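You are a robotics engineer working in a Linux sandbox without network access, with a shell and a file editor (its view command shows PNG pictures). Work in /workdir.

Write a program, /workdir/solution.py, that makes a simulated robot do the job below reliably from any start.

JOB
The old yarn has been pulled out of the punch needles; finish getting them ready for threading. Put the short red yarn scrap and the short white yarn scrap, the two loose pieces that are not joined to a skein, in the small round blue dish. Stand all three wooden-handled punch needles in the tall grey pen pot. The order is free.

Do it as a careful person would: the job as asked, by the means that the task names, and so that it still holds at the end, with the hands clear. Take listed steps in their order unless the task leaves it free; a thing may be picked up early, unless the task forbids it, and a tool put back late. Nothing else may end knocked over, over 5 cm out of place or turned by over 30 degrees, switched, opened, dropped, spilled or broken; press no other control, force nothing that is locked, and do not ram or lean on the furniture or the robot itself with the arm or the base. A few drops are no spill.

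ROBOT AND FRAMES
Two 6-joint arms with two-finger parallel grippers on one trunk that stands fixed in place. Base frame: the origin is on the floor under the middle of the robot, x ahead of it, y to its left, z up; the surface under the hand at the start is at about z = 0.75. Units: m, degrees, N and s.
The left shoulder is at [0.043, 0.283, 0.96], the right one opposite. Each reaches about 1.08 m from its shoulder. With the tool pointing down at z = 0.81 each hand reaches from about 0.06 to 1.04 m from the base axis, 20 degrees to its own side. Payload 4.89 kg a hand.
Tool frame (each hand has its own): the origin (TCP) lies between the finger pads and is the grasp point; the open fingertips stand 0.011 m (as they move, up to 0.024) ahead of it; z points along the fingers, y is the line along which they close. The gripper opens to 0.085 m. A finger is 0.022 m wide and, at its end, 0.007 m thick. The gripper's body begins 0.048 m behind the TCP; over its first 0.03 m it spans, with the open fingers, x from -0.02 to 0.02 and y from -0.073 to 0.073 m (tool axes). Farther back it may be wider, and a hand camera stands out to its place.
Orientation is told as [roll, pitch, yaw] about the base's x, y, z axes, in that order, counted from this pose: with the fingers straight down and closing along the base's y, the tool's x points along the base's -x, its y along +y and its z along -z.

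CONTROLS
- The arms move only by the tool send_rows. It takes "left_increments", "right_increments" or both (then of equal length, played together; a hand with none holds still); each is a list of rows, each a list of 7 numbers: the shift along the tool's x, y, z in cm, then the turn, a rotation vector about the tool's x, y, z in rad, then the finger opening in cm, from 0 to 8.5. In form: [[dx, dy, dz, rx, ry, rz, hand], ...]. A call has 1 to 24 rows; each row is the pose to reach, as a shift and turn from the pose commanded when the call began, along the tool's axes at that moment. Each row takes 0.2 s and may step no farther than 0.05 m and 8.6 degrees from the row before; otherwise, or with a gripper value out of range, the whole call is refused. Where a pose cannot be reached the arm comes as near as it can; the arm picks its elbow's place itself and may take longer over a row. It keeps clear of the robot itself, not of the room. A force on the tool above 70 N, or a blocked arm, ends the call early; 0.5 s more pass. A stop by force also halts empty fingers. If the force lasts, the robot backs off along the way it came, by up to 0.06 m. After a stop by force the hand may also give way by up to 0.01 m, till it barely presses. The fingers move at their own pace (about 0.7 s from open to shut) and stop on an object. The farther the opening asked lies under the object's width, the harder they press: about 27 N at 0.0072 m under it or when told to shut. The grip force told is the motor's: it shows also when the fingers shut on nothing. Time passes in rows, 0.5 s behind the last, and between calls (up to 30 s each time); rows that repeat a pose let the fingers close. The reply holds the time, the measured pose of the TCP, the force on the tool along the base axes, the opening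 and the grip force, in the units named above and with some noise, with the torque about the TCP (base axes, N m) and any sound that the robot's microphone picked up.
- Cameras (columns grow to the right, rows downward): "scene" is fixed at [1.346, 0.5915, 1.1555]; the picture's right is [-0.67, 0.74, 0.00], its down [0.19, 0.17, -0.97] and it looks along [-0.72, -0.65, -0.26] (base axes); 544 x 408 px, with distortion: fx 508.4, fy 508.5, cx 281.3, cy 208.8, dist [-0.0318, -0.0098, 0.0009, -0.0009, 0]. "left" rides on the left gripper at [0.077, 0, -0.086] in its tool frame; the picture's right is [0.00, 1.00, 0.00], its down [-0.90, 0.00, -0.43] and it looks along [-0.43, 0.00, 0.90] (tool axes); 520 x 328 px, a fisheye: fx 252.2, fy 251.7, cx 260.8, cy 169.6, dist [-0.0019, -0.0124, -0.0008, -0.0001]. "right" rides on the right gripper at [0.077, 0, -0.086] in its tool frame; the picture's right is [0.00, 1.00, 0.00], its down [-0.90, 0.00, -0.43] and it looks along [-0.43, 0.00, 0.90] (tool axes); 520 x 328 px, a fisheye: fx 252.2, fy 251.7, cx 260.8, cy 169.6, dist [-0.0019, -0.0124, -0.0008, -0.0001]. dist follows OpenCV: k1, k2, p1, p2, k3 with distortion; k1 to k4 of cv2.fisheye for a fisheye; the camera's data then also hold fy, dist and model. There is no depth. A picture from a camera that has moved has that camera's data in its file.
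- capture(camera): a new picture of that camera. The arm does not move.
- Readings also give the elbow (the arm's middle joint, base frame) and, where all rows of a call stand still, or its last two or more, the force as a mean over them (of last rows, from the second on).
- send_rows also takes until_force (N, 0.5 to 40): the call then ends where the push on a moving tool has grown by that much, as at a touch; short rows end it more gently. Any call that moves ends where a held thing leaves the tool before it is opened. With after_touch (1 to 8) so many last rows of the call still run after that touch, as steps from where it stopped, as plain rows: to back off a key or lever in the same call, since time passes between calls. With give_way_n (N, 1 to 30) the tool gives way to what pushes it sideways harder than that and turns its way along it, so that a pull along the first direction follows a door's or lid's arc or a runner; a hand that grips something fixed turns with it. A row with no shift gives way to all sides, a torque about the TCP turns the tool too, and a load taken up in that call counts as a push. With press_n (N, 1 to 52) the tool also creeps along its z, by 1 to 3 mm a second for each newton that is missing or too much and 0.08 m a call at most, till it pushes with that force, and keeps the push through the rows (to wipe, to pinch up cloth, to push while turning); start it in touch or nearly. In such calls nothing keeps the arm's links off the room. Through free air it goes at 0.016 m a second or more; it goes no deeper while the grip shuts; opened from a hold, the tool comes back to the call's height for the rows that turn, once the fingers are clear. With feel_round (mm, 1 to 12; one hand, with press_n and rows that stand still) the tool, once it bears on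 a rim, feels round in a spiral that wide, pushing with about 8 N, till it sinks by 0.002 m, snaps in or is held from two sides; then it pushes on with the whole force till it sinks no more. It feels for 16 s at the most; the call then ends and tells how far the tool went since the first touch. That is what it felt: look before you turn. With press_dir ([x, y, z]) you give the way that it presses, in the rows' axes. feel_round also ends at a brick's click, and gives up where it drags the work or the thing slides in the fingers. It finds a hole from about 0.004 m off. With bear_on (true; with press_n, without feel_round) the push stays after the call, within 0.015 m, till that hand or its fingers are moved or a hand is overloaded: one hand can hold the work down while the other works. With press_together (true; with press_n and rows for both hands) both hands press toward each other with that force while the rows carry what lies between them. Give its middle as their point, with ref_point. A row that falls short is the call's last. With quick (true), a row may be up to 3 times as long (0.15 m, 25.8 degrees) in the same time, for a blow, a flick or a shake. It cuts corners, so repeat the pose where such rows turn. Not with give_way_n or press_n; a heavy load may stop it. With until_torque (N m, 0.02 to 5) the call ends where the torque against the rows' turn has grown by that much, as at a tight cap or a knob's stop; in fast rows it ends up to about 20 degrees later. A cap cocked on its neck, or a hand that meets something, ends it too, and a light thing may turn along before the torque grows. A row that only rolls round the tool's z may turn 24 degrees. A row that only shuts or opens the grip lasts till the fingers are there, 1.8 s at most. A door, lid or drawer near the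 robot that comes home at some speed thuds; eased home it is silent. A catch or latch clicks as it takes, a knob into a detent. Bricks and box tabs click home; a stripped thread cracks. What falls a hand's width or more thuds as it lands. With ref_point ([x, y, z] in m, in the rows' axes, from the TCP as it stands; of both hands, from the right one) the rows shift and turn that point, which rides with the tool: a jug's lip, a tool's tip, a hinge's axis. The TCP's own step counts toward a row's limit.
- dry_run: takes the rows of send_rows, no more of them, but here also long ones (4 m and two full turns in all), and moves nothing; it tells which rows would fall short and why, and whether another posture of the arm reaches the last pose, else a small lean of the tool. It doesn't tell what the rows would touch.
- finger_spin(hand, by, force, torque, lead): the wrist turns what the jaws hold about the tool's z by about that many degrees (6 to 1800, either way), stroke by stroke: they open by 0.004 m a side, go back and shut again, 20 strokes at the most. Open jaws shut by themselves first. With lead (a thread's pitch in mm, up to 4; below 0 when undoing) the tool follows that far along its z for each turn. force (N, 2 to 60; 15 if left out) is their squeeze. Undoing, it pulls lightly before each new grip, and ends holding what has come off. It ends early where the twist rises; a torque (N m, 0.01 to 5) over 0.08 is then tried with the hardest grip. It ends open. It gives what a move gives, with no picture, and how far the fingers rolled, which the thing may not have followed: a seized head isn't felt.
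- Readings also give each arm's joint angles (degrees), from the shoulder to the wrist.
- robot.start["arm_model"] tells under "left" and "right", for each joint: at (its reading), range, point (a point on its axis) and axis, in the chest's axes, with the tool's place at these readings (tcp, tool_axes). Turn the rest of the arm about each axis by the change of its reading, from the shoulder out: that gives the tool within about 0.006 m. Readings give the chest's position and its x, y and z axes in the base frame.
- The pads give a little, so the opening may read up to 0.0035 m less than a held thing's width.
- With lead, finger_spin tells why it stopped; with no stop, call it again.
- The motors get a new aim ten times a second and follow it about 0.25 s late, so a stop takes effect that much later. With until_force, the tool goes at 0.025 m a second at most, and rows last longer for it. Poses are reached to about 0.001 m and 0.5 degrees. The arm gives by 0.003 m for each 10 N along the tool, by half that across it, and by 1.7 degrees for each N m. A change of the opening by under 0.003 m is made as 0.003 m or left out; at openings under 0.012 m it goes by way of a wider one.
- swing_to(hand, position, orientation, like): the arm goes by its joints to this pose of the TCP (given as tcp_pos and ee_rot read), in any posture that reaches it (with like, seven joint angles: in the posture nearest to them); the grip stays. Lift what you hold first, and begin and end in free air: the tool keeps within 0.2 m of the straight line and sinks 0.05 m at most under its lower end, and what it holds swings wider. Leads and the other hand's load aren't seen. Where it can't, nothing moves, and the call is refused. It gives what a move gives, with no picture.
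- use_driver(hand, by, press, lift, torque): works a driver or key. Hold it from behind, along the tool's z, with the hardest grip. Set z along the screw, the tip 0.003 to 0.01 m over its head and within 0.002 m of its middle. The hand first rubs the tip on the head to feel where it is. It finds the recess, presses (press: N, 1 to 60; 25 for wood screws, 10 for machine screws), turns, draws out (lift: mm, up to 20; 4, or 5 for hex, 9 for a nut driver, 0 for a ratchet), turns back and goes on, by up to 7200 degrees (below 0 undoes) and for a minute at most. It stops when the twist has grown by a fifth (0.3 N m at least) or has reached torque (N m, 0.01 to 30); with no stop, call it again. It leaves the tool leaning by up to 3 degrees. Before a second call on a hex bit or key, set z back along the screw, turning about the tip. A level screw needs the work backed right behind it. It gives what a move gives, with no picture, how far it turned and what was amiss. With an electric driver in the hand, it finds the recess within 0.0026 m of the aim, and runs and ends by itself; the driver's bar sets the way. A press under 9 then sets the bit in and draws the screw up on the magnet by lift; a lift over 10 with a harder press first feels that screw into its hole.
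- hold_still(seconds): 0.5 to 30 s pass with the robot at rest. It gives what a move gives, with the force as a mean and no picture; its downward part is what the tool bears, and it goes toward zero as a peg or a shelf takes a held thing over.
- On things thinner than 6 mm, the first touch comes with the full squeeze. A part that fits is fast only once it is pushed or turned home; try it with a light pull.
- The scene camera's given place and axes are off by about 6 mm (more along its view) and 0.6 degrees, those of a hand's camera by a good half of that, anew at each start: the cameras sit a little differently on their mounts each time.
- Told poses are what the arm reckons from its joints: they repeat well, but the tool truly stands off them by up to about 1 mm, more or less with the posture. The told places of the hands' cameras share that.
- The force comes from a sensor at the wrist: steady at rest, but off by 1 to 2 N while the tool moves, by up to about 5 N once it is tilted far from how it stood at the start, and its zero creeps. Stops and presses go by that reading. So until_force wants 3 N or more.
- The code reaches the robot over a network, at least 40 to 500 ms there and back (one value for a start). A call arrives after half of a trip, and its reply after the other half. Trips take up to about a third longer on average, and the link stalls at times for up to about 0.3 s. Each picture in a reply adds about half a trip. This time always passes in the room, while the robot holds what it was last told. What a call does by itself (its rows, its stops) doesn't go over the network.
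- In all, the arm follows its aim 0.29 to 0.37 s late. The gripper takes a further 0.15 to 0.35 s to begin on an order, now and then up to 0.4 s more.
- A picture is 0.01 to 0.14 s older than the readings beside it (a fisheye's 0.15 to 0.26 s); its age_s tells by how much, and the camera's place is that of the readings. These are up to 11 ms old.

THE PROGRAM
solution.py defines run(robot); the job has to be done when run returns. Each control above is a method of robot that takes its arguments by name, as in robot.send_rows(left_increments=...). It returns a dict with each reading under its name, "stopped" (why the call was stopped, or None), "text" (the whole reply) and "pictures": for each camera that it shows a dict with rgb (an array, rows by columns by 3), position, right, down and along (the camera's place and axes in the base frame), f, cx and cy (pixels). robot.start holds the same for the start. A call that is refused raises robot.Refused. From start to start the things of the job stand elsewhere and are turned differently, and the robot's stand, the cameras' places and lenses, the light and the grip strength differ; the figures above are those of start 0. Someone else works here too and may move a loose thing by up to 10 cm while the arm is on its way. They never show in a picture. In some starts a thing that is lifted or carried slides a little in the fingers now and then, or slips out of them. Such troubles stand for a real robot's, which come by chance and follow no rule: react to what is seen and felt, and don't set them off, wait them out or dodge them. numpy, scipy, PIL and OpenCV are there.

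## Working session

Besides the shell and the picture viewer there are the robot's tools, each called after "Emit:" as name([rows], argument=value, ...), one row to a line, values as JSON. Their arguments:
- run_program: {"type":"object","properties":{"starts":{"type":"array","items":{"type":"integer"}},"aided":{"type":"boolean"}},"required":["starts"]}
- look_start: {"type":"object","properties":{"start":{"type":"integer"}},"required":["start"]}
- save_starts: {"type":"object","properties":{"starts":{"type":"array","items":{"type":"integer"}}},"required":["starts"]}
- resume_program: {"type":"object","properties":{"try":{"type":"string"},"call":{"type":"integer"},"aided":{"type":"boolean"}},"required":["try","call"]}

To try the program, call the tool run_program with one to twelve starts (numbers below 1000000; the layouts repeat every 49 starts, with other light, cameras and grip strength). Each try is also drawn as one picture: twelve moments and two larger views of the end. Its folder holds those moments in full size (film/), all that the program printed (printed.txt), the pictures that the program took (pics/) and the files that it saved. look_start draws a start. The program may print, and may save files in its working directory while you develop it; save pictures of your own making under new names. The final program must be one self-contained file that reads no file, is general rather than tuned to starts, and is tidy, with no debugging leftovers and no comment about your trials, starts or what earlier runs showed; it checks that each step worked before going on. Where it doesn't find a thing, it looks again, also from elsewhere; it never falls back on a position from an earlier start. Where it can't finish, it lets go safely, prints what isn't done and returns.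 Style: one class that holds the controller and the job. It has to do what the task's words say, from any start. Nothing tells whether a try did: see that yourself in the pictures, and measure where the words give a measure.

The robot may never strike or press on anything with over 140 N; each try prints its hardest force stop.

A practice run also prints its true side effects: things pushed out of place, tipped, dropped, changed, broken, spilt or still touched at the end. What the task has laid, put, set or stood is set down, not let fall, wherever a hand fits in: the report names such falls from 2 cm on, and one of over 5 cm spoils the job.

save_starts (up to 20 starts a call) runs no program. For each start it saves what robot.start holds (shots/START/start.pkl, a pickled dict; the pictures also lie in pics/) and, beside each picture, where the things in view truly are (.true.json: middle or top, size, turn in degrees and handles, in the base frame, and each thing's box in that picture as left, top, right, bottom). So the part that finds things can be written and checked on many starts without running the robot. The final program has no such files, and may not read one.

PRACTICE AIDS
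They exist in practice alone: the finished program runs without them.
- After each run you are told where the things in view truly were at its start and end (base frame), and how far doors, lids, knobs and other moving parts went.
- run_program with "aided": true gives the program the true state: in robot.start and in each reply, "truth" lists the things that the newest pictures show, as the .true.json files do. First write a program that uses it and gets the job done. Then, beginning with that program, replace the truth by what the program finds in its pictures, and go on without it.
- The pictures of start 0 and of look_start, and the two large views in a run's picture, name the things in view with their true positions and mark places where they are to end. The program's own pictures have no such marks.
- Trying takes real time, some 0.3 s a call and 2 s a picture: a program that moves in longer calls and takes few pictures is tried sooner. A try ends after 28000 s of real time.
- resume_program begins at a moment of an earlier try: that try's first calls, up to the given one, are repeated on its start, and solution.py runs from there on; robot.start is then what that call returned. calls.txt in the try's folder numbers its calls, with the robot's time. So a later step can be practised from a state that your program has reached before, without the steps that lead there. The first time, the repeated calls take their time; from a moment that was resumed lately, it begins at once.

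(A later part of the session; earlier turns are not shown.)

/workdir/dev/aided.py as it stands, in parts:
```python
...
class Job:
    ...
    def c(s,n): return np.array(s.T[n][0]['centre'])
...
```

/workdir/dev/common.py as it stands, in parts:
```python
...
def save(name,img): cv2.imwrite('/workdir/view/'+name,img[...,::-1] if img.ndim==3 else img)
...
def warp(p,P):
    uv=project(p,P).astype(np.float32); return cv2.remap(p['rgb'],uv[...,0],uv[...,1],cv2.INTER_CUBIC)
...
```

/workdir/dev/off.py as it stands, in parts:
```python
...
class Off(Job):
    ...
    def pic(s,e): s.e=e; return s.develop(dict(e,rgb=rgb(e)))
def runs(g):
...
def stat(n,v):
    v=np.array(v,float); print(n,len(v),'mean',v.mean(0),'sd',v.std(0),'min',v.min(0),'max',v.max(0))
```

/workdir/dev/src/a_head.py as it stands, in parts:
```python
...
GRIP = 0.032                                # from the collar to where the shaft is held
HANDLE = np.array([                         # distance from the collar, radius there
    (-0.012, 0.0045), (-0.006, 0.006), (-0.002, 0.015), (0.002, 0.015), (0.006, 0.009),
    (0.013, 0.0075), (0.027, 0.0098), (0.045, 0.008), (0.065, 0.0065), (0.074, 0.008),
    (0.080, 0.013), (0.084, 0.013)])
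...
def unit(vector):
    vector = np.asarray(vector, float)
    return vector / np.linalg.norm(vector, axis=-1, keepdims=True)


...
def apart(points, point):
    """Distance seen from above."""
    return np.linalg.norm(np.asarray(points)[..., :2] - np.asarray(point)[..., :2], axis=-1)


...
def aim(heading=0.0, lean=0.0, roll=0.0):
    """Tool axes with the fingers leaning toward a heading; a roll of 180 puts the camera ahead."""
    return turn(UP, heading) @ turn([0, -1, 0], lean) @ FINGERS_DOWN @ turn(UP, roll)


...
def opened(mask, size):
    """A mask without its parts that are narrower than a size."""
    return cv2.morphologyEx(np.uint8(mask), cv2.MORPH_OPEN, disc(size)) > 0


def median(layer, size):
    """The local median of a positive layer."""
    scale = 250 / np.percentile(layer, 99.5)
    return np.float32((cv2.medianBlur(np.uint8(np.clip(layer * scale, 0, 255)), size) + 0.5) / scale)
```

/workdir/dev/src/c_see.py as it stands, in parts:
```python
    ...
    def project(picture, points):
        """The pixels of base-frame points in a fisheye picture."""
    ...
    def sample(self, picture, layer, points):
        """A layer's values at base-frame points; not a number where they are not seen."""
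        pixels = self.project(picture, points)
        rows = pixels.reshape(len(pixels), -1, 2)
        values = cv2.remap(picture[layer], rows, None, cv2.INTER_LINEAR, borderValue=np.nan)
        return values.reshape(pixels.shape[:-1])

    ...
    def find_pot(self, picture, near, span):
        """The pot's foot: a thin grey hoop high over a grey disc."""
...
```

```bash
                  (0.035 + half / 2, -0.055, 0.02), (0.05, -0.085, 0.02))
        hand = [(0, side * y, z, radius) for side in (-1, 1) for y, z, radius in finger]
        hand += [(0, 0, -0.07, 0.022), (0.08, 0, -0.09, 0.02), (-0.042, 0, -0.087, 0.02), (-0.042, 0, -0.104, 0.02)]
        hand += [(0, 0, z, 0.04) for z in np.linspace(-0.125, -0.26, 5)]
        if self.needle:
            hand += [(*self.needle[0] + self.needle[1] * along, 0.015) for along in (0, 0.04, 0.08)]
        hand = np.array(hand)
        forearm, middle, _ = self.wrist(place, axes[:, 2])
        return (np.vstack([place + hand[:, :3] @ axes.T, np.linspace(forearm, middle, 3)]),
                np.r_[hand[:, 3], 0.05, 0.05, 0.05])

    def intrusion(self, middles, radii):
        """How far the balls reach into the room that is left to the phone holder."""
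        high = middles[:, 2] + radii > OVERHANG_HEIGHT
        return (middles[high, 0] + radii[high] - self.overhang).max(initial=0)

    def fits(self, place, axes, opening):
        """Whether the arm reaches a pose, with its forearm over the clutter and clear of the holder."""
        forearm = self.wrist(place, axes[:, 2])[0]
        return (np.linalg.norm(forearm - self.foot) < REACH and forearm[2] > 0.89
                and abs(self.twist(place, axes)) <= TWIST_LIMIT
                and self.intrusion(*self.balls(place, axes, opening)) == 0)

    def fits_on_table(self, place, axes, opening):
        """As fits, and the hand also misses the dish and the pot."""
        middles, radii = self.balls(place, axes, opening)
        for foot, radius, top in ((self.dish, DISH_RADIUS, DISH_RIM), (self.pot, POT_RADIUS + 0.01, 0.9)):
            beside = np.maximum(apart(middles, foot) - radius, 0)
            if (np.hypot(beside, np.maximum(middles[:, 2] - top, 0)) < radii + 0.002).any():
                return False
        return self.fits(place, axes, opening)

    def move(self, way=(), step=0.04, swing=8.0, rest=0, opening=None, touch=None):
        """Go through poses. With touch (N), stop at a push that hard; tells whether the end was reached."""
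        self.opening = self.opening if opening is None else opening
        place, axes = self.pose
        rows = []
        for next_place, next_axes in way:
            shift, spin = next_place - place, Rotation.from_matrix(axes.T @ next_axes).as_rotvec()
            count = int(np.ceil(max(np.linalg.norm(shift) / step, np.degrees(np.linalg.norm(spin)) / swing, 1)))
            rows += [(place + shift * part, axes @ Rotation.from_rotvec(spin * part).as_matrix())
                     for part in np.arange(1, count + 1) / count]
            place, axes = next_place, next_axes
        rows += [(place, axes)] * rest
        for first in range(0, len(rows), 24):
            (place, axes), call = self.pose, rows[first:first + 24]
            increments = [np.r_[axes.T @ (p - place) * 100, Rotation.from_matrix(axes.T @ a).as_rotvec(),
                                self.opening * 100].tolist() for p, a in call]
            guard = {"until_force": touch} if touch else {}
            self.reading = self.robot.send_rows(left_increments=increments, **guard)
            (place, axes), stopped = self.measured(), self.reading["stopped"]
            short = np.linalg.norm(place - call[-1][0])
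            askew = np.degrees(Rotation.from_matrix(axes.T @ call[-1][1]).magnitude())
            self.pose = (place, axes) if stopped or short > 0.002 or askew > 0.5 else call[-1]
            if stopped and touch:
                return False
            if stopped or short > 0.008:
                raise RuntimeError(stopped or "the hand fell short of its aim")
        return True

    def set_fingers(self, opening):
        self.move(opening=opening, rest=3)

    def shift(self, by, **manner):
        return self.move([(self.pose[0] + by, self.pose[1])], **manner)

    def travel(self, place, axes, opening=None, step=0.04):
        """Go to a pose over the things on the table, short of the holder and within the wrist's range."""
        start, start_axes = self.pose
        twists = self.twist(start, start_axes), self.twist(place, axes)
        sweep = abs(twists[1] - twists[0]) + np.degrees(np.arccos(np.clip(start_axes[:, 2] @ axes[:, 2], -1, 1)))
        way = []
        for part in np.linspace(0, 1, 2 + int(max(np.linalg.norm(place - start) / 0.03, sweep / 7))):
            point = start + (place - start) * part
            pointing = unit(start_axes[:, 2] * (1 - part) + axes[:, 2] * part)
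            turned = self.twisted(point, pointing, np.interp(part, (0, 1), twists))
            middles, radii = self.balls(point, turned, max(self.opening, opening or 0))
            over_needles = apart(middles, self.pot) < radii + 0.075 if self.stood else False
            lift = UP * (np.where(over_needles, 0.905, CLEAR_HEIGHT) + radii - middles[:, 2]).max(initial=0)
            way.append((point + lift - (self.intrusion(middles + lift, radii), 0, 0), turned))
        self.move(way + [(place, axes)], step=step, rest=2, opening=opening)

    def park_right_hand(self):
        place, axes = self.measured("right")
        shift = axes.T @ (np.array([0.5, -0.47, 1.12]) - place) * 100
        rows = [[*(shift * part).tolist(), 0, 0, 0, WIDE * 100] for part in np.linspace(0, 1, 16)]
        self.reading = self.robot.send_rows(right_increments=rows)

    def look(self):
        return self.develop(self.robot.capture(camera="left")["pictures"]["left"])

    def view(self, target, height):
        """Take a picture of a point from above, leaning no more than reach and the holder ask for."""
        target = np.array(target)
        heading = self.arm_heading(target) + 18
        if self.needle:
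            target = target + level(heading - 90) * 0.08
        opening = self.opening if self.needle else WIDE
        for lean in range(10, 66, 5):
            axes = aim(heading, lean, 180)
            place = target + height * (UP - level(heading) * np.tan(np.radians(0.85 * (lean - 10)))) - axes @ CAMERA
            if self.fits(place + level(heading) * 0.01, axes, opening):
                break
        self.travel(place, axes, opening)
        return self.look()

E
cat > d_job.py <<'E'
    # ------------------------------------------------------------------ looking around

    def search(self, name, find, near):
        """Look over the table, nearest places first, until find(picture, place) sees its thing."""
        for lookout in sorted(LOOKOUTS, key=lambda place: apart(place, near)):
            found = find(self.view(lookout, 0.33), lookout)
            if found is not None:
                return found
        raise LookupError(f"{name} is not to be seen")

    def inspect(self, name, find, foot, height):
        """Where a vessel stands now, and a close picture into it."""
        for _ in range(4):
            if foot is not None:
                picture = self.view(at(foot, height), 0.22)
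                found = find(picture, foot, 0.13)
                if found is not None and apart(found, foot) < 0.02:
                    return found, picture
            if foot is None or found is None:
                near = self.pose[0] if foot is None else foot
                found = self.search(name, lambda seen, place: find(seen, place, 0.2), near)
            foot = found
        raise LookupError(f"{name} cannot be made out")

    def inspect_dish(self):
        self.dish, picture = self.inspect("the dish", self.find_dish, self.dish, DISH_RIM - 0.02)
        return picture

    def inspect_pot(self):
        self.pot, picture = self.inspect("the pen pot", self.find_pot, self.pot, POT_RIM - 0.02)
        self.stood, self.gaps = self.read_pot(picture)

    def survey(self):
        """Calibrate the camera and get the lie of the table."""
        near = self.view((0.6, 0.05, TABLE), 0.4)
        for place, heading in (((0.68, 0.05, 1.03), -8), ((0.72, 0.12, 1.0), 0), ((0.72, -0.02, 1.0), -5)):
            self.travel(np.array(place), aim(heading, 45, 180))
            far = self.look()
            shift, edge = self.find_mount([near, far]), self.find_edge(far)
            if shift is not None and edge is not None:
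                break
        else:
            raise LookupError("the fingers and the table's edge cannot be made out")
        self.mount = self.mount + shift
        for picture in (near, far):
            picture["position"] = picture["position"] + picture["tool"] @ shift
        self.overhang = edge - OVERHANG_DEPTH
        self.pot = self.find_pot(far, (0.9, 0.1), 0.25)
        dishes = [self.find_dish(picture, (0.65, 0.0), 0.25) for picture in (near, far)]
        self.dish = next((dish for dish in dishes if dish is not None), None)
        needles = self.find_needles(far)
        if needles:
            self.seen_at["needle"] = np.mean([collar + level(heading) * 0.03 for collar, heading in needles], 0)
        for colour in ("white", "red"):
            scrap = self.find_scrap(near, colour)
            if scrap is not None:
                self.seen_at[colour] = scrap.mean(0)
                strands = [points for picture in (near, far) for _, points, _ in self.find_yarn(picture, colour)]
                self.other_yarn[colour] = [point for points in strands for point in points
                                           if colour == "red" and gap_to(points[:1], scrap)[0] > 0.02]
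        return True

    # ------------------------------------------------------------------ the yarn

    def stow_scrap(self, colour):
        """Have one go at a scrap; true once it is seen to lie wholly in the dish."""
        near = self.seen_at.get(colour, self.pose[0])
        scrap = self.find_scrap(self.view(at(near, TABLE), 0.3), colour)
        if scrap is None and colour in self.lifted:
            picture = self.inspect_dish()
            scrap = self.find_overhang(picture, colour)
            if scrap is None and self.dish_holds(picture, colour):
                return True
        if scrap is None:
            scrap = self.search(f"the {colour} scrap", lambda seen, _: self.find_scrap(seen, colour), near)
        self.seen_at[colour] = scrap.mean(0)
        if self.dish is None:
            self.inspect_dish()
        self.lift_scrap(colour, scrap)
        self.coil_scrap(colour)
        return False

    def pinch_pose(self, scrap, end):
        """The tool's pose over the yarn near one end, with the camera's side toward the rest of it."""
        tip = apart(scrap, end) < 0.025
        place = at(scrap[tip].mean(0), TABLE + 0.036)
        outward = at(place - self.dish, 0)
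        place += unit(outward) * max(0, DISH_RADIUS + 0.022 - np.linalg.norm(outward))
        rest = scrap[~tip].mean(0) if (~tip).sum() > 30 else self.dish
        twist = self.twist(place, aim(bearing(rest - place), 0, 180))
        return place, self.twisted(place, -UP, np.clip(twist, 4 - TWIST_LIMIT, TWIST_LIMIT - 4))

    def lift_scrap(self, colour, scrap):
        """Pinch a scrap at its freer end and draw it up."""
        one = scrap[apart(scrap, scrap.mean(0)).argmax()]
        ends = np.array([one, scrap[apart(scrap, one).argmax()]])
        vessels = [foot for foot in (self.dish, self.pot) if foot is not None]
        end = ends[np.minimum(gap_to(ends, vessels), 3 * gap_to(ends, self.other_yarn["red"])).argmax()]
        place, axes = self.pinch_pose(scrap, end)
        ahead = axes[:, 0]
        self.travel(at(place + ahead * 0.02, 0.85), axes, WIDE)
        seen = [point for _, points, _ in self.find_yarn(self.look(), colour) for point in points]
        expected = scrap[apart(scrap, end) < 0.06]
        if np.percentile(gap_to(expected, seen), 80) > 0.006:
            raise RuntimeError(f"the {colour} scrap no longer lies where it was seen")
        self.move([(place, axes)], step=0.02, rest=2, opening=0.035)
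        self.shift(UP * -0.018, step=0.002, touch=3.5)
        self.shift(UP * 0.0012)
        self.set_fingers(0)
        if self.width() > 0.003:
            self.set_fingers(0.035)
            raise RuntimeError("the fingers shut on something thicker than yarn")
        self.lifted.add(colour)
        self.move([(place + ahead * 0.03 + UP * 0.05, axes), (at(place + ahead * 0.05, 0.99), axes)], step=0.02, rest=2)
        if not self.yarn_hangs(self.look(), colour):
            raise RuntimeError(f"the {colour} scrap did not come up")

    def coil_scrap(self, colour):
        """Hang the held scrap over the dish and lower it in a spiral, so that it coils up inside."""
        twist = self.twist(*self.pose)
        for _ in range(4):
            heading = bearing(self.twisted(at(self.dish, 0.99), -UP, np.clip(twist, -165, 165))[:, 0])
            self.travel(at(self.dish - level(heading) * 0.04, 0.99), aim(heading, 0, 180), step=0.02)
            picture = self.look()
            if not self.yarn_hangs(picture, colour):
                raise RuntimeError(f"the {colour} scrap has left the fingers")
            aimed_at, self.dish = self.dish, self.find_dish(picture, self.dish, 0.13)
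            if self.dish is None:
                self.dish = self.find_dish_while_carrying(aimed_at, twist)
            if apart(self.dish, aimed_at) < 0.015:
                break
        else:
            raise RuntimeError("the dish cannot be made out")
        spiral = [(heading + np.sign(twist) * angle, radius, height) for angle, radius, height in SPIRAL]
        self.move([(at(self.dish - level(toward) * radius, height), aim(toward, 0, 180))
                   for toward, radius, height in spiral], step=0.012)
        self.set_fingers(0.018)
        self.shift(UP * 0.07, step=0.015)

    def find_dish_while_carrying(self, near, twist):
        """Look for the dish from around a point, with the fingers still pointing down."""
        for heading in range(0, 360, 60):
            place = at(near + level(heading) * 0.09, 1.02)
            axes = self.twisted(place, -UP, twist)
            place[0] -= self.intrusion(*self.balls(place, axes, 0))
            self.travel(place, axes, step=0.02)
            dish = self.find_dish(self.look(), near, 0.16)
            if dish is not None:
                return dish
        raise LookupError("the dish is not to be seen")

    # ------------------------------------------------------------------ the needles

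    def stand_needle(self):
        """Have one go at a needle; true once all are seen to stand in the pot."""
        self.inspect_pot()
        if not self.needle:
            near = self.seen_at.get("needle", self.pose[0])
            needle = self.choose_needle(self.view(at(near, TABLE), 0.26))
            if needle is None and self.stood == NEEDLES:
                return True
            if needle is None:
                needle = self.search("a needle", lambda seen, _: self.choose_needle(seen), near)
            self.take_needle(*needle)
        if self.needle:
            self.insert_needle()
        return False

    def choose_needle(self, picture):
        """Of the needles lying in view the one nearest the pot, and rather one whose shaft can be reached."""
        needles = [needle for needle in self.find_needles(picture) if apart(needle[0], self.pot) > POT_RADIUS]
        return min(needles, key=lambda n: apart(n[0], self.pot) + (self.shaft_pose(*n) is None), default=None)

    def shaft_pose(self, collar, heading):
        """The tool's pose that holds a lying needle's shaft, leaning toward its handle, if there is one."""
        axis = unit(level(heading) - UP * 0.022)
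        for tilt in (0, 6, -6, 12, -12, 18, -18):
            axes = turn(axis, tilt) @ aim(heading, 35, 180)
            place = collar - axis * GRIP - axes[:, 2] * 0.0155 + UP * abs(tilt) * 0.00025
            if self.fits_on_table(place, axes, 0.024):
                return place, axes
        return None

    def take_needle(self, collar, heading):
        """Pick a needle up by its shaft; one that lies awkwardly is laid straight instead."""
        pose = self.shaft_pose(collar, heading)
        if pose:
            self.travel(pose[0] + UP * 0.045 - level(heading) * 0.005, pose[1], 0.024)
            collar, heading = self.confirm_needle(collar, heading)
            pose = self.shaft_pose(collar, heading)
        if pose:
            place, axes = pose
            self.move([(place - level(heading) * 0.004 + UP * 0.008, axes), pose], step=0.005, touch=5)
        if not pose or np.linalg.norm(self.pose[0] - pose[0]) > 0.005:
            self.straighten_needle(collar, heading)
            return
        self.set_fingers(0)
        if not 0.0015 < self.width() < 0.007:
            self.set_fingers(0.024)
            raise RuntimeError("the fingers missed the needle's shaft")
        place, axes = self.taken_from = self.pose
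        self.needle = axes.T @ (collar - place), axes.T @ unit(level(heading) - UP * 0.022)
        self.blocked_gaps = []
        self.shift(UP * 0.03, step=0.01)

    def confirm_needle(self, collar, heading):
        """A last close look at the needle under the hand."""
        for seen, toward in self.find_needles(self.look()):
            if apart(seen, collar) < 0.01 and level(toward) @ level(heading) > 0.98:
                return seen, toward
        raise RuntimeError("the needle no longer lies where it was seen")

    def straighten_needle(self, collar, heading):
        """Carry a needle by its handle to a bare place and lay it there with its tip toward the arm."""
        room = at(self.find_room(self.view((0.5, 0.05, TABLE), 0.33)), NEEDLE_AXIS)
        swing = turn(UP, self.arm_heading(room) + 25 - heading)
        belly = collar + level(heading) * 0.03
        for lean, veer, side in itertools.product(range(0, 41, 5), (0, 30, -30, 60, -60, 90, -90), (1, -1)):
            pointing = aim(self.arm_heading(belly) + veer, lean)[:, 2]
            closing = unit(np.cross(pointing, level(heading) * side))
            axes = np.column_stack([np.cross(closing, pointing), closing, pointing])
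            offset = pointing * (0.014 * abs(closing[2]) + 0.003 * abs(axes[2, 0]) + 0.0125)
            if self.fits_on_table(belly - offset, axes, 0.03) and self.fits_on_table(room - swing @ offset, swing @ axes, 0.03):
                break
        else:
            raise RuntimeError("a needle lies where the hand does not fit")
        self.travel(belly - offset - pointing * 0.06, axes, 0.06)
        self.confirm_needle(collar, heading)
        self.set_fingers(0.029)
        self.move([(belly - offset, axes)], step=0.005, touch=5)
        self.set_fingers(0.008)
        if self.width() < 0.011:
            self.set_fingers(0.029)
            raise RuntimeError("the fingers missed the needle's handle")
        self.seen_at["needle"] = room
        place = room + swing @ (self.pose[0] - belly)
        self.shift(UP * 0.03, step=0.01)
        self.travel(place + UP * 0.02, swing @ axes, step=0.02)
        self.shift(UP * -0.022, step=0.003, touch=3.5)
        self.set_fingers(0.035)

    def holding(self, butt, heading, slant):
        """The tool's pose that puts the held needle's butt at a point, its tip slanting back from a heading."""
        collar, axis = self.needle
        axes = aim(heading, np.degrees(np.arctan2(axis[0], axis[2])) + slant)
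        return butt - axes @ (collar + axis * BUTT), axes

    def way_into_pot(self, heading, gap):
        """Poses that bring the held needle over the pot and down to its floor.

        A needle cannot stand free. The first is set against the far wall, to lean across the pot;
        the others then stand upright in the gaps beside it.
        """
        ahead = level(heading)
        if gap is None:
            entry, seat = self.pot, self.pot + ahead * 0.02
        else:
            entry = self.pot + level(gap) * 0.0195
            seat = entry + ahead * np.interp(level(gap) @ ahead, (-1, 0.2), (0.012, 0))
        way = [(entry - ahead * 0.09, 0.895, 24), (entry - ahead * 0.02, 0.885, 26), (entry, 0.862, 24)]
        way += [(entry + (seat - entry) * part, height, slant) for part, height, slant in DESCENT]
        return [self.holding(at(butt, height), heading, slant) for butt, height, slant in way]

    def insert_needle(self):
        """Turn the held needle upright, lower it until it touches the pot's floor, and let go."""
        heading = bearing(self.pot - self.foot) + 12
        self.travel(*self.holding(at(self.pot - level(heading) * 0.15 + level(heading - 90) * 0.07, 0.895), heading, -18))
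        picture = self.look()
        held, pot = self.find_held_needle(picture), self.find_pot(picture, self.pot, 0.13)
        self.needle = held or self.needle
        if pot is None or apart(pot, self.pot) > 0.01:
            self.pot = self.pot if pot is None else pot
            raise RuntimeError("the pen pot no longer stands where it was seen")
        gap = next((g for g in self.gaps if all(level(g) @ level(b) < 0.9 for b in self.blocked_gaps)), self.gaps[0])
        way = self.way_into_pot(heading, gap if self.stood else None)
        if held is None or not all(self.fits(*pose, 0.016) for pose in way[:-1]):
            self.lay_needle_back()
            raise RuntimeError("the needle cannot be stood in the pot as it is held")
        self.move(way[:3], step=0.02, rest=2)
        self.look()
        if self.move(way[3:-1], step=0.005, swing=3, touch=3.5):
            self.move(way[-1:], step=0.002, touch=3.5)
        self.look()
        place, axes = self.pose
        if (place + axes @ (self.needle[0] + self.needle[1] * BUTT))[2] > TABLE + 0.035:
            self.blocked_gaps.append(gap)
            self.move([pose for pose in way[::-1] if pose[0][2] > place[2]], step=0.01)
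            raise RuntimeError("the needle met something on its way into the pot")
        self.set_fingers(0.016)
        self.needle, self.stood = None, self.stood + 1
        back = place - axes[:, 2] * 0.03
        self.move([(back, axes), (back - level(heading) * 0.05, axes)], step=0.012)

    def lay_needle_back(self):
        """Put the held needle down where it was taken; if it droops, the table turns it level again."""
        place, axes = self.taken_from
        axis = axes @ self.needle[1]
        ahead, length = unit(at(axes[:, 2], 0)), GRIP + BUTT
        droop = np.arctan2(-axis[2], axis @ ahead)
        arc = [(place + length * (ahead * (1 - np.cos(angle)) + UP * np.sin(angle)), axes)
               for angle in np.linspace(max(droop, 0), 0, 6)]
        self.travel(arc[0][0] + UP * 0.03, axes)
        self.move(arc, step=0.005, touch=12)
        self.set_fingers(0.024)
        self.needle = None

    # ------------------------------------------------------------------ the job

    def repeat(self, step, times, *arguments):
        """Run a step until it tells that its work is done, beginning afresh after each mishap."""
        for _ in range(times):
            try:
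                if step(*arguments):
                    return True
            except (RuntimeError, self.robot.Refused) as mishap:
                print(f"Trying again: {mishap}")
                if self.width() < 0.0015:
                    self.needle = None
            except LookupError as missing:
                print(f"Giving up: {missing}")
                break
        return False

    def withdraw(self):
        """Put down whatever is still held and take the hand clear."""
        if self.needle:
            self.lay_needle_back()
        self.travel(np.array([0.5, 0.2, 1.1]), aim(10, 0, 180), WIDE)
        return True

    def run(self):
        self.park_right_hand()
        ready = self.repeat(self.survey, 2)
        undone = [f"the {colour} scrap is not in the dish" for colour in ("white", "red")
                  if not (ready and self.repeat(self.stow_scrap, 8, colour))]
        if not (ready and self.repeat(self.stand_needle, 18)):
            undone.append(f"{self.stood} of {NEEDLES} needles are seen to stand in the pen pot")
        self.repeat(self.withdraw, 3)
        print("Not done: " + "; ".join(undone) if undone else "Done: scraps in the dish, needles in the pen pot.")


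def run(robot):
    Job(robot).run()
E
python3 - <<'E'
h=open('a_head.py').read()
h=h.replace('''LOOKOUTS = [(x, y, TABLE) for x in (0.45, 0.68, 0.9) for y in (-0.15, 0.05, 0.25)]
''','''
# The motions.
LOOKOUTS = [(x, y, TABLE) for x in (0.45, 0.68, 0.9) for y in (-0.15, 0.05, 0.25)]
SPIRAL = (                                  # into the dish: turn, distance from its middle, height
    (0, 0.04, 0.99), (0, 0.04, 0.92), (0, 0.03, 0.895), (45, 0.025, 0.86), (100, 0.02, 0.825), (170, 0.012, 0.795))
DESCENT = (                                 # into the pot: part of the way across, butt's height, slant
    (0.2, 0.84, 22), (0.6, 0.81, 15), (0.9, 0.785, 11), (1, 0.768, 8), (1, TABLE, 8))
''')
open('a_head.py','w').write(h)
s=open('c_see.py').read()
s=s.replace("def calibrate(self, pictures):","def find_mount(self, pictures):").replace('''Find how the camera sits on its mount from the outline of the open fingers.''','''How far the camera sits from where it is thought to, by the outline of the open fingers.''')
s=s.replace('''        if quality > 0.15:
            self.mount = self.mount + shift
        return quality > 0.15
''','''        self.quality = quality
        return shift if quality > 0.15 else None
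''')
s=s.replace("picture = dict(raw, position=place + axes @ self.mount,","picture = dict(raw, position=place + axes @ self.mount, tool=axes,")
open('c_see.py','w').write(s)
o=open('../off.py').read()
o=o.replace("'class Job:\\n'+open('/workdir/dev/src/c_see.py').read()","''.join(open('/workdir/dev/src/'+f).read() for f in('b_move.py','c_see.py','d_job.py'))")
o=o.replace("    mount=CAMERA; dish=None; pot=None\n","    def __init__(s): s.mount=CAMERA; s.dish=s.pot=s.needle=None; s.other_yarn={'red':[],'white':[]}; s.foot=np.array([.06,.42,.96]); s.stood=0\n")
o=o.replace("assert j.calibrate([j.pic(e) for e in es[:2]]);","j.mount=j.mount+j.find_mount([j.pic(e) for e in es[:2]]);")
open('../off.py','w').write(o)
E
cd .. && cat > t10.py <<'E'
from off import *
S={}
R=aim(0,35,180); ax=unit([1,0,-.022]); nom=(R.T@(ax*GRIP+R[:,2]*.0155),R.T@ax)
for r,j,es in runs('00[78]*'):
    n={}
    for e in es:
        t=e['tag']; T=e['truth']; k=n[t]=n.get(t,-1)+1
        if t=='dishcheck':
            p=j.pic(e); j.dish=j.find_dish(p,T['dish for yarn ends'][0]['centre'],0.02)
            for c in('white','red'): j.dish_holds(p,c); S.setdefault(f'holds {c} {k}',[]).append([j.quality*100])
        if t in('hang','overdish'):
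            p=j.pic(e)
            for c in('white','red'): j.yarn_hangs(p,c); S.setdefault(f'hangs {c} {k}',[]).append([j.quality])
        if t=='potcheck':
            p=j.pic(e); j.pot=j.find_pot(p,T['pen pot'][0]['centre'],0.02); cnt,g=j.read_pot(p); true=sum(x['centre'][2]>0.79 for x in T['punch needle'])
            S.setdefault(f'pot {true}',[]).append([j.quality*100,abs((g[0]-T['punch needle'][2]['yaw'])%360-180)])
        if t=='stage' and r[2]=='8':
            p=j.pic(e); j.needle=nom; j.find_held_needle(p); S.setdefault('held',[]).append(j.quality)
for k,v in sorted(S.items()): stat(k,v)
j.needle=nom
for x,y,edge in((1.018,.142,1.055),(1.002,-.037,1.055),(1.069,-.036,1.105),(.79,.15,1.005)):
    j.pot=np.array([x,y,.75]); j.overhang=edge-OVERHANG_DEPTH; H=bearing(j.pot-j.foot)+12
    for gap in(None,H+80,H-80):
        W=j.way_into_pot(H,gap); print(x,y,[int(j.fits(*w,.016)) for w in W],np.array([j.intrusion(*j.balls(*w,.016))*1000 for w in W]).round(),[round(j.wrist(w[0],w[1][:,2])[0][2],3).item() for w in W],max(np.linalg.norm(j.wrist(w[0],w[1][:,2])[0]-j.foot) for w in W).round(3))
E
python3 t10.py
```

```text
hangs red 0 40 mean [0.07] sd [0.2] min [0.] max [0.8]
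hangs red 1 40 mean [1.] sd [0.] min [1.] max [1.]
hangs white 0 40 mean [0.99] sd [0.04] min [0.73] max [1.]
hangs white 1 40 mean [0.] sd [0.] min [0.] max [0.]
held 36 mean [ 1.5  -1.59 -3.33  0.52  0.49] sd [1.65 1.57 3.11 0.07 0.05] min [-0.67 -6.67 -8.67  0.44  0.37] max [6.   0.67 8.44 0.66 0.59]
holds red 0 20 mean [0.] sd [0.] min [0.] max [0.]
holds red 1 20 mean [0.] sd [0.] min [0.] max [0.]
holds red 2 20 mean [15.1] sd [1.74] min [12.17] max [18.79]
holds white 0 20 mean [2.75] sd [0.37] min [2.05] max [3.36]
holds white 1 20 mean [23.36] sd [10.86] min [12.11] max [60.76]
holds white 2 20 mean [33.93] sd [11.58] min [15.68] max [62.18]
pot 0 20 mean [ 0. 10.] sd [0. 0.] min [ 0. 10.] max [ 0. 10.]
pot 1 17 mean [16.82 77.65] sd [3.89 6.77] min [ 5.31 61.  ] max [25. 93.]
pot 2 17 mean [31.49 73.88] sd [ 3.98 18.37] min [25.92  3.  ] max [38.94 88.  ]
pot 3 17 mean [42.19 39.41] sd [ 7.38 58.98] min [25.52  1.  ] max [ 54.29 178.  ]
1.018 0.142 [1, 0, 0, 1, 0, 0, 1, 1] [ 0.  7.  4.  0. 19. 23.  0.  0.] [0.961, 0.939, 0.928, 0.917, 0.925, 0.921, 0.92, 0.902] 0.724
1.018 0.142 [1, 0, 0, 1, 0, 0, 1, 1] [ 0. 12.  9.  0. 12. 10.  0.  0.] [0.961, 0.939, 0.928, 0.917, 0.925, 0.921, 0.92, 0.902] 0.703
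1.018 0.142 [1, 0, 0, 1, 0, 0, 1, 1] [0. 9. 6. 0. 9. 8. 0. 0.] [0.961, 0.939, 0.928, 0.917, 0.925, 0.921, 0.92, 0.902] 0.713
1.002 -0.037 [1, 1, 1, 1, 0, 0, 1, 1] [ 0.  0.  0.  0.  6. 10.  0.  0.] [0.961, 0.939, 0.928, 0.917, 0.925, 0.921, 0.92, 0.902] 0.774
1.002 -0.037 [1, 0, 0, 1, 0, 0, 1, 1] [0. 5. 5. 0. 2. 1. 0. 0.] [0.961, 0.939, 0.928, 0.917, 0.925, 0.921, 0.92, 0.902] 0.753
1.002 -0.037 [1, 1, 1, 1, 1, 1, 1, 1] [0. 0. 0. 0. 0. 0. 0. 0.] [0.961, 0.939, 0.928, 0.917, 0.925, 0.921, 0.92, 0.902] 0.763
1.069 -0.036 [1, 0, 0, 1, 0, 0, 0, 0] [ 0. 13. 13.  0. 22. 26.  0.  0.] [0.961, 0.939, 0.928, 0.917, 0.925, 0.921, 0.92, 0.902] 0.834
1.069 -0.036 [1, 0, 0, 1, 0, 0, 0, 0] [ 0. 21. 20.  0. 18. 16.  0.  0.] [0.961, 0.939, 0.928, 0.917, 0.925, 0.921, 0.92, 0.902] 0.814
1.069 -0.036 [1, 0, 0, 1, 0, 0, 0, 0] [ 0. 12. 12.  0. 10.  8.  0.  0.] [0.961, 0.939, 0.928, 0.917, 0.925, 0.921, 0.92, 0.902] 0.824
0.79 0.15 [1, 1, 1, 1, 1, 1, 1, 1] [0. 0. 0. 0. 0. 0. 0. 0.] [0.961, 0.939, 0.928, 0.917, 0.925, 0.921, 0.92, 0.902] 0.502
0.79 0.15 [1, 1, 1, 1, 1, 1, 1, 1] [0. 0. 0. 0. 0. 0. 0. 0.] [0.961, 0.939, 0.928, 0.917, 0.925, 0.921, 0.92, 0.902] 0.48
0.79 0.15 [1, 1, 1, 1, 1, 1, 1, 1] [0. 0. 0. 0. 0. 0. 0. 0.] [0.961, 0.939, 0.928, 0.917, 0.925, 0.921, 0.92, 0.902] 0.492
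```

```bash
cd /workdir/dev && cat > t9.py <<'E'
from off import *
B=[];S={}
for r,j,es in runs('00[78]*'):
    E=[e for e in es if e['tag']=='potcheck']
    for e in E:
        p=j.pic(e); j.pot=j.find_pot(p,e['truth']['pen pot'][0]['centre'],0.02); c=j.pot; true=sum(x['centre'][2]>0.79 for x in e['truth']['punch needle'])
        g=np.linspace(.045,-.045,115); P=np.dstack([c[0]+g[:,None]+0*g,c[1]+g+0*g[:,None],np.full((115,115),.848)])
        y=p['pale']-0.55*p['cool']; table=(p['warm']>0.22)&(p['cool']<0.45); y0=np.median(y[table]); p0=np.median(p['pale'][table])
        p['y']=y-y0; p['w']=np.float32((p['y']>0.0)&(p['pale']>p0+0.11)&(p['warm']>0.1))
        m=apart(P,c)<0.037; w=j.sample(p,'w',P); S.setdefault(true,[]).append([100*w[m].mean()])
        if e is E[-1] and len(E)==4: B.append(np.vstack([warp(dict(e,rgb=p['rgb'],position=p['position']),P)]+[np.dstack([np.uint8(np.clip(a,0,255))]*3) for a in(128+1500*j.sample(p,'y',P),j.sample(p,'warm',P)*800,w*255)]))
save('a.png',np.hstack(B))
for k,v in sorted(S.items()): stat(k,v)
E
python3 t9.py
```

```text
0 20 mean [1.12] sd [3.82] min [0.] max [17.]
1 17 mean [21.57] sd [6.12] min [10.3] max [36.13]
2 17 mean [40.29] sd [3.83] min [36.09] max [50.59]
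3 17 mean [54.92] sd [3.67] min [48.94] max [65.74]
```

View /workdir/view/a.png

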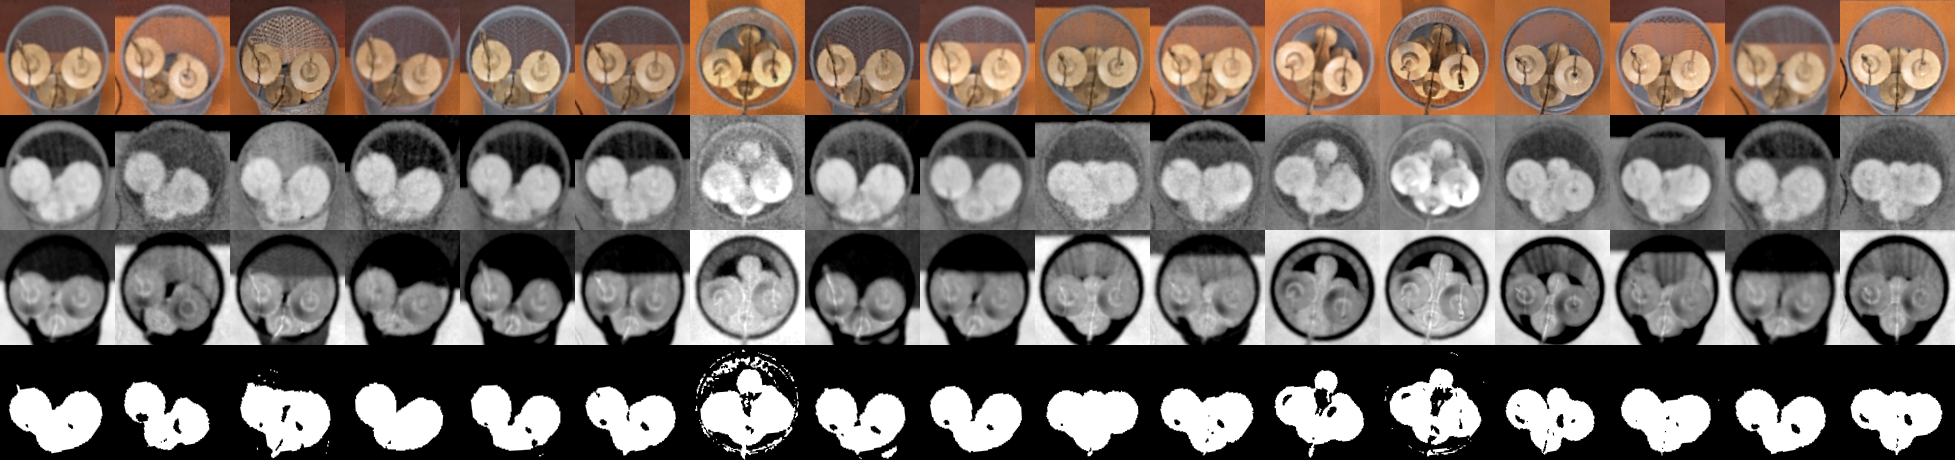

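```bash
cd /workdir/dev && cat > t9.py <<'E'
from off import *
S={}; ims=[]
R=aim(0,35,180); ax=unit([1,0,-.022]); nom=(R.T@(ax*GRIP+R[:,2]*.0155),R.T@ax)
for r,j,es in runs('00[78]*'):
    for e in [e for e in es if e['tag']=='potcheck']:
        p=j.pic(e); j.pot=j.find_pot(p,e['truth']['pen pot'][0]['centre'],0.02); c=j.pot; true=sum(x['centre'][2]>0.79 for x in e['truth']['punch needle'])
        g=np.linspace(.045,-.045,115); P=np.dstack([c[0]+g[:,None]+0*g,c[1]+g+0*g[:,None],np.full((115,115),.848)])
        y=p['pale']-0.55*p['cool']; table=(p['warm']>0.22)&(p['cool']<0.45); y0=np.median(y[table]); p0=np.median(p['pale'][table])
        o=[]
        for th,w0 in((0,.1),(0.008,.1),(0.008,.07),(0.015,.07)):
            p['w']=np.float32(~opened(~opened((cv2.GaussianBlur(y,None,1)-y0>th)&(p['pale']>p0+0.1)&(p['warm']>w0),7),9))
            o.append(100*j.sample(p,'w',P)[apart(P,c)<0.037].mean())
        S.setdefault(true,[]).append(o)
    if r[2]=='8':
        e=[e for e in es if e['tag']=='stage'][len(ims)%3]; p=j.pic(e); Z=3; im=cv2.resize(p['rgb'],None,fx=Z,fy=Z,interpolation=cv2.INTER_CUBIC); pl,A=e['pose']
        for k in(-1,1):
            U=j.project(p,pl+(nom[0]+nom[1]*HANDLE[:,:1]+k*HANDLE[:,1:]*[0,1,0])@A.T); cv2.polylines(im,[np.int32((U+.5)*Z)],False,(0,255,0),1)
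        u=int(U[0,0]-8)*Z; ims.append(im[:230*Z,u-110:u+110])
save('a.png',np.hstack(ims[:9]))
for k,v in sorted(S.items()): stat(k,v)
E
python3 t9.py
```

```text
0 20 mean [0.74 0.33 0.59 0.  ] sd [3.   1.46 2.58 0.  ] min [0. 0. 0. 0.] max [13.77  6.68 11.84  0.  ]
1 17 mean [21.48 20.66 21.99 20.39] sd [5.78 4.35 5.88 4.25] min [10.29 10.17 10.27  9.63] max [36.9  28.21 37.73 29.83]
2 17 mean [40.68 39.67 41.22 39.13] sd [3.72 2.99 4.82 2.61] min [36.54 35.75 36.08 34.77] max [50.79 46.68 56.57 45.88]
3 17 mean [55.92 54.87 56.27 54.18] sd [2.98 2.98 4.6  2.96] min [50.67 49.28 50.46 49.06] max [63.01 62.04 70.3  62.16]
```

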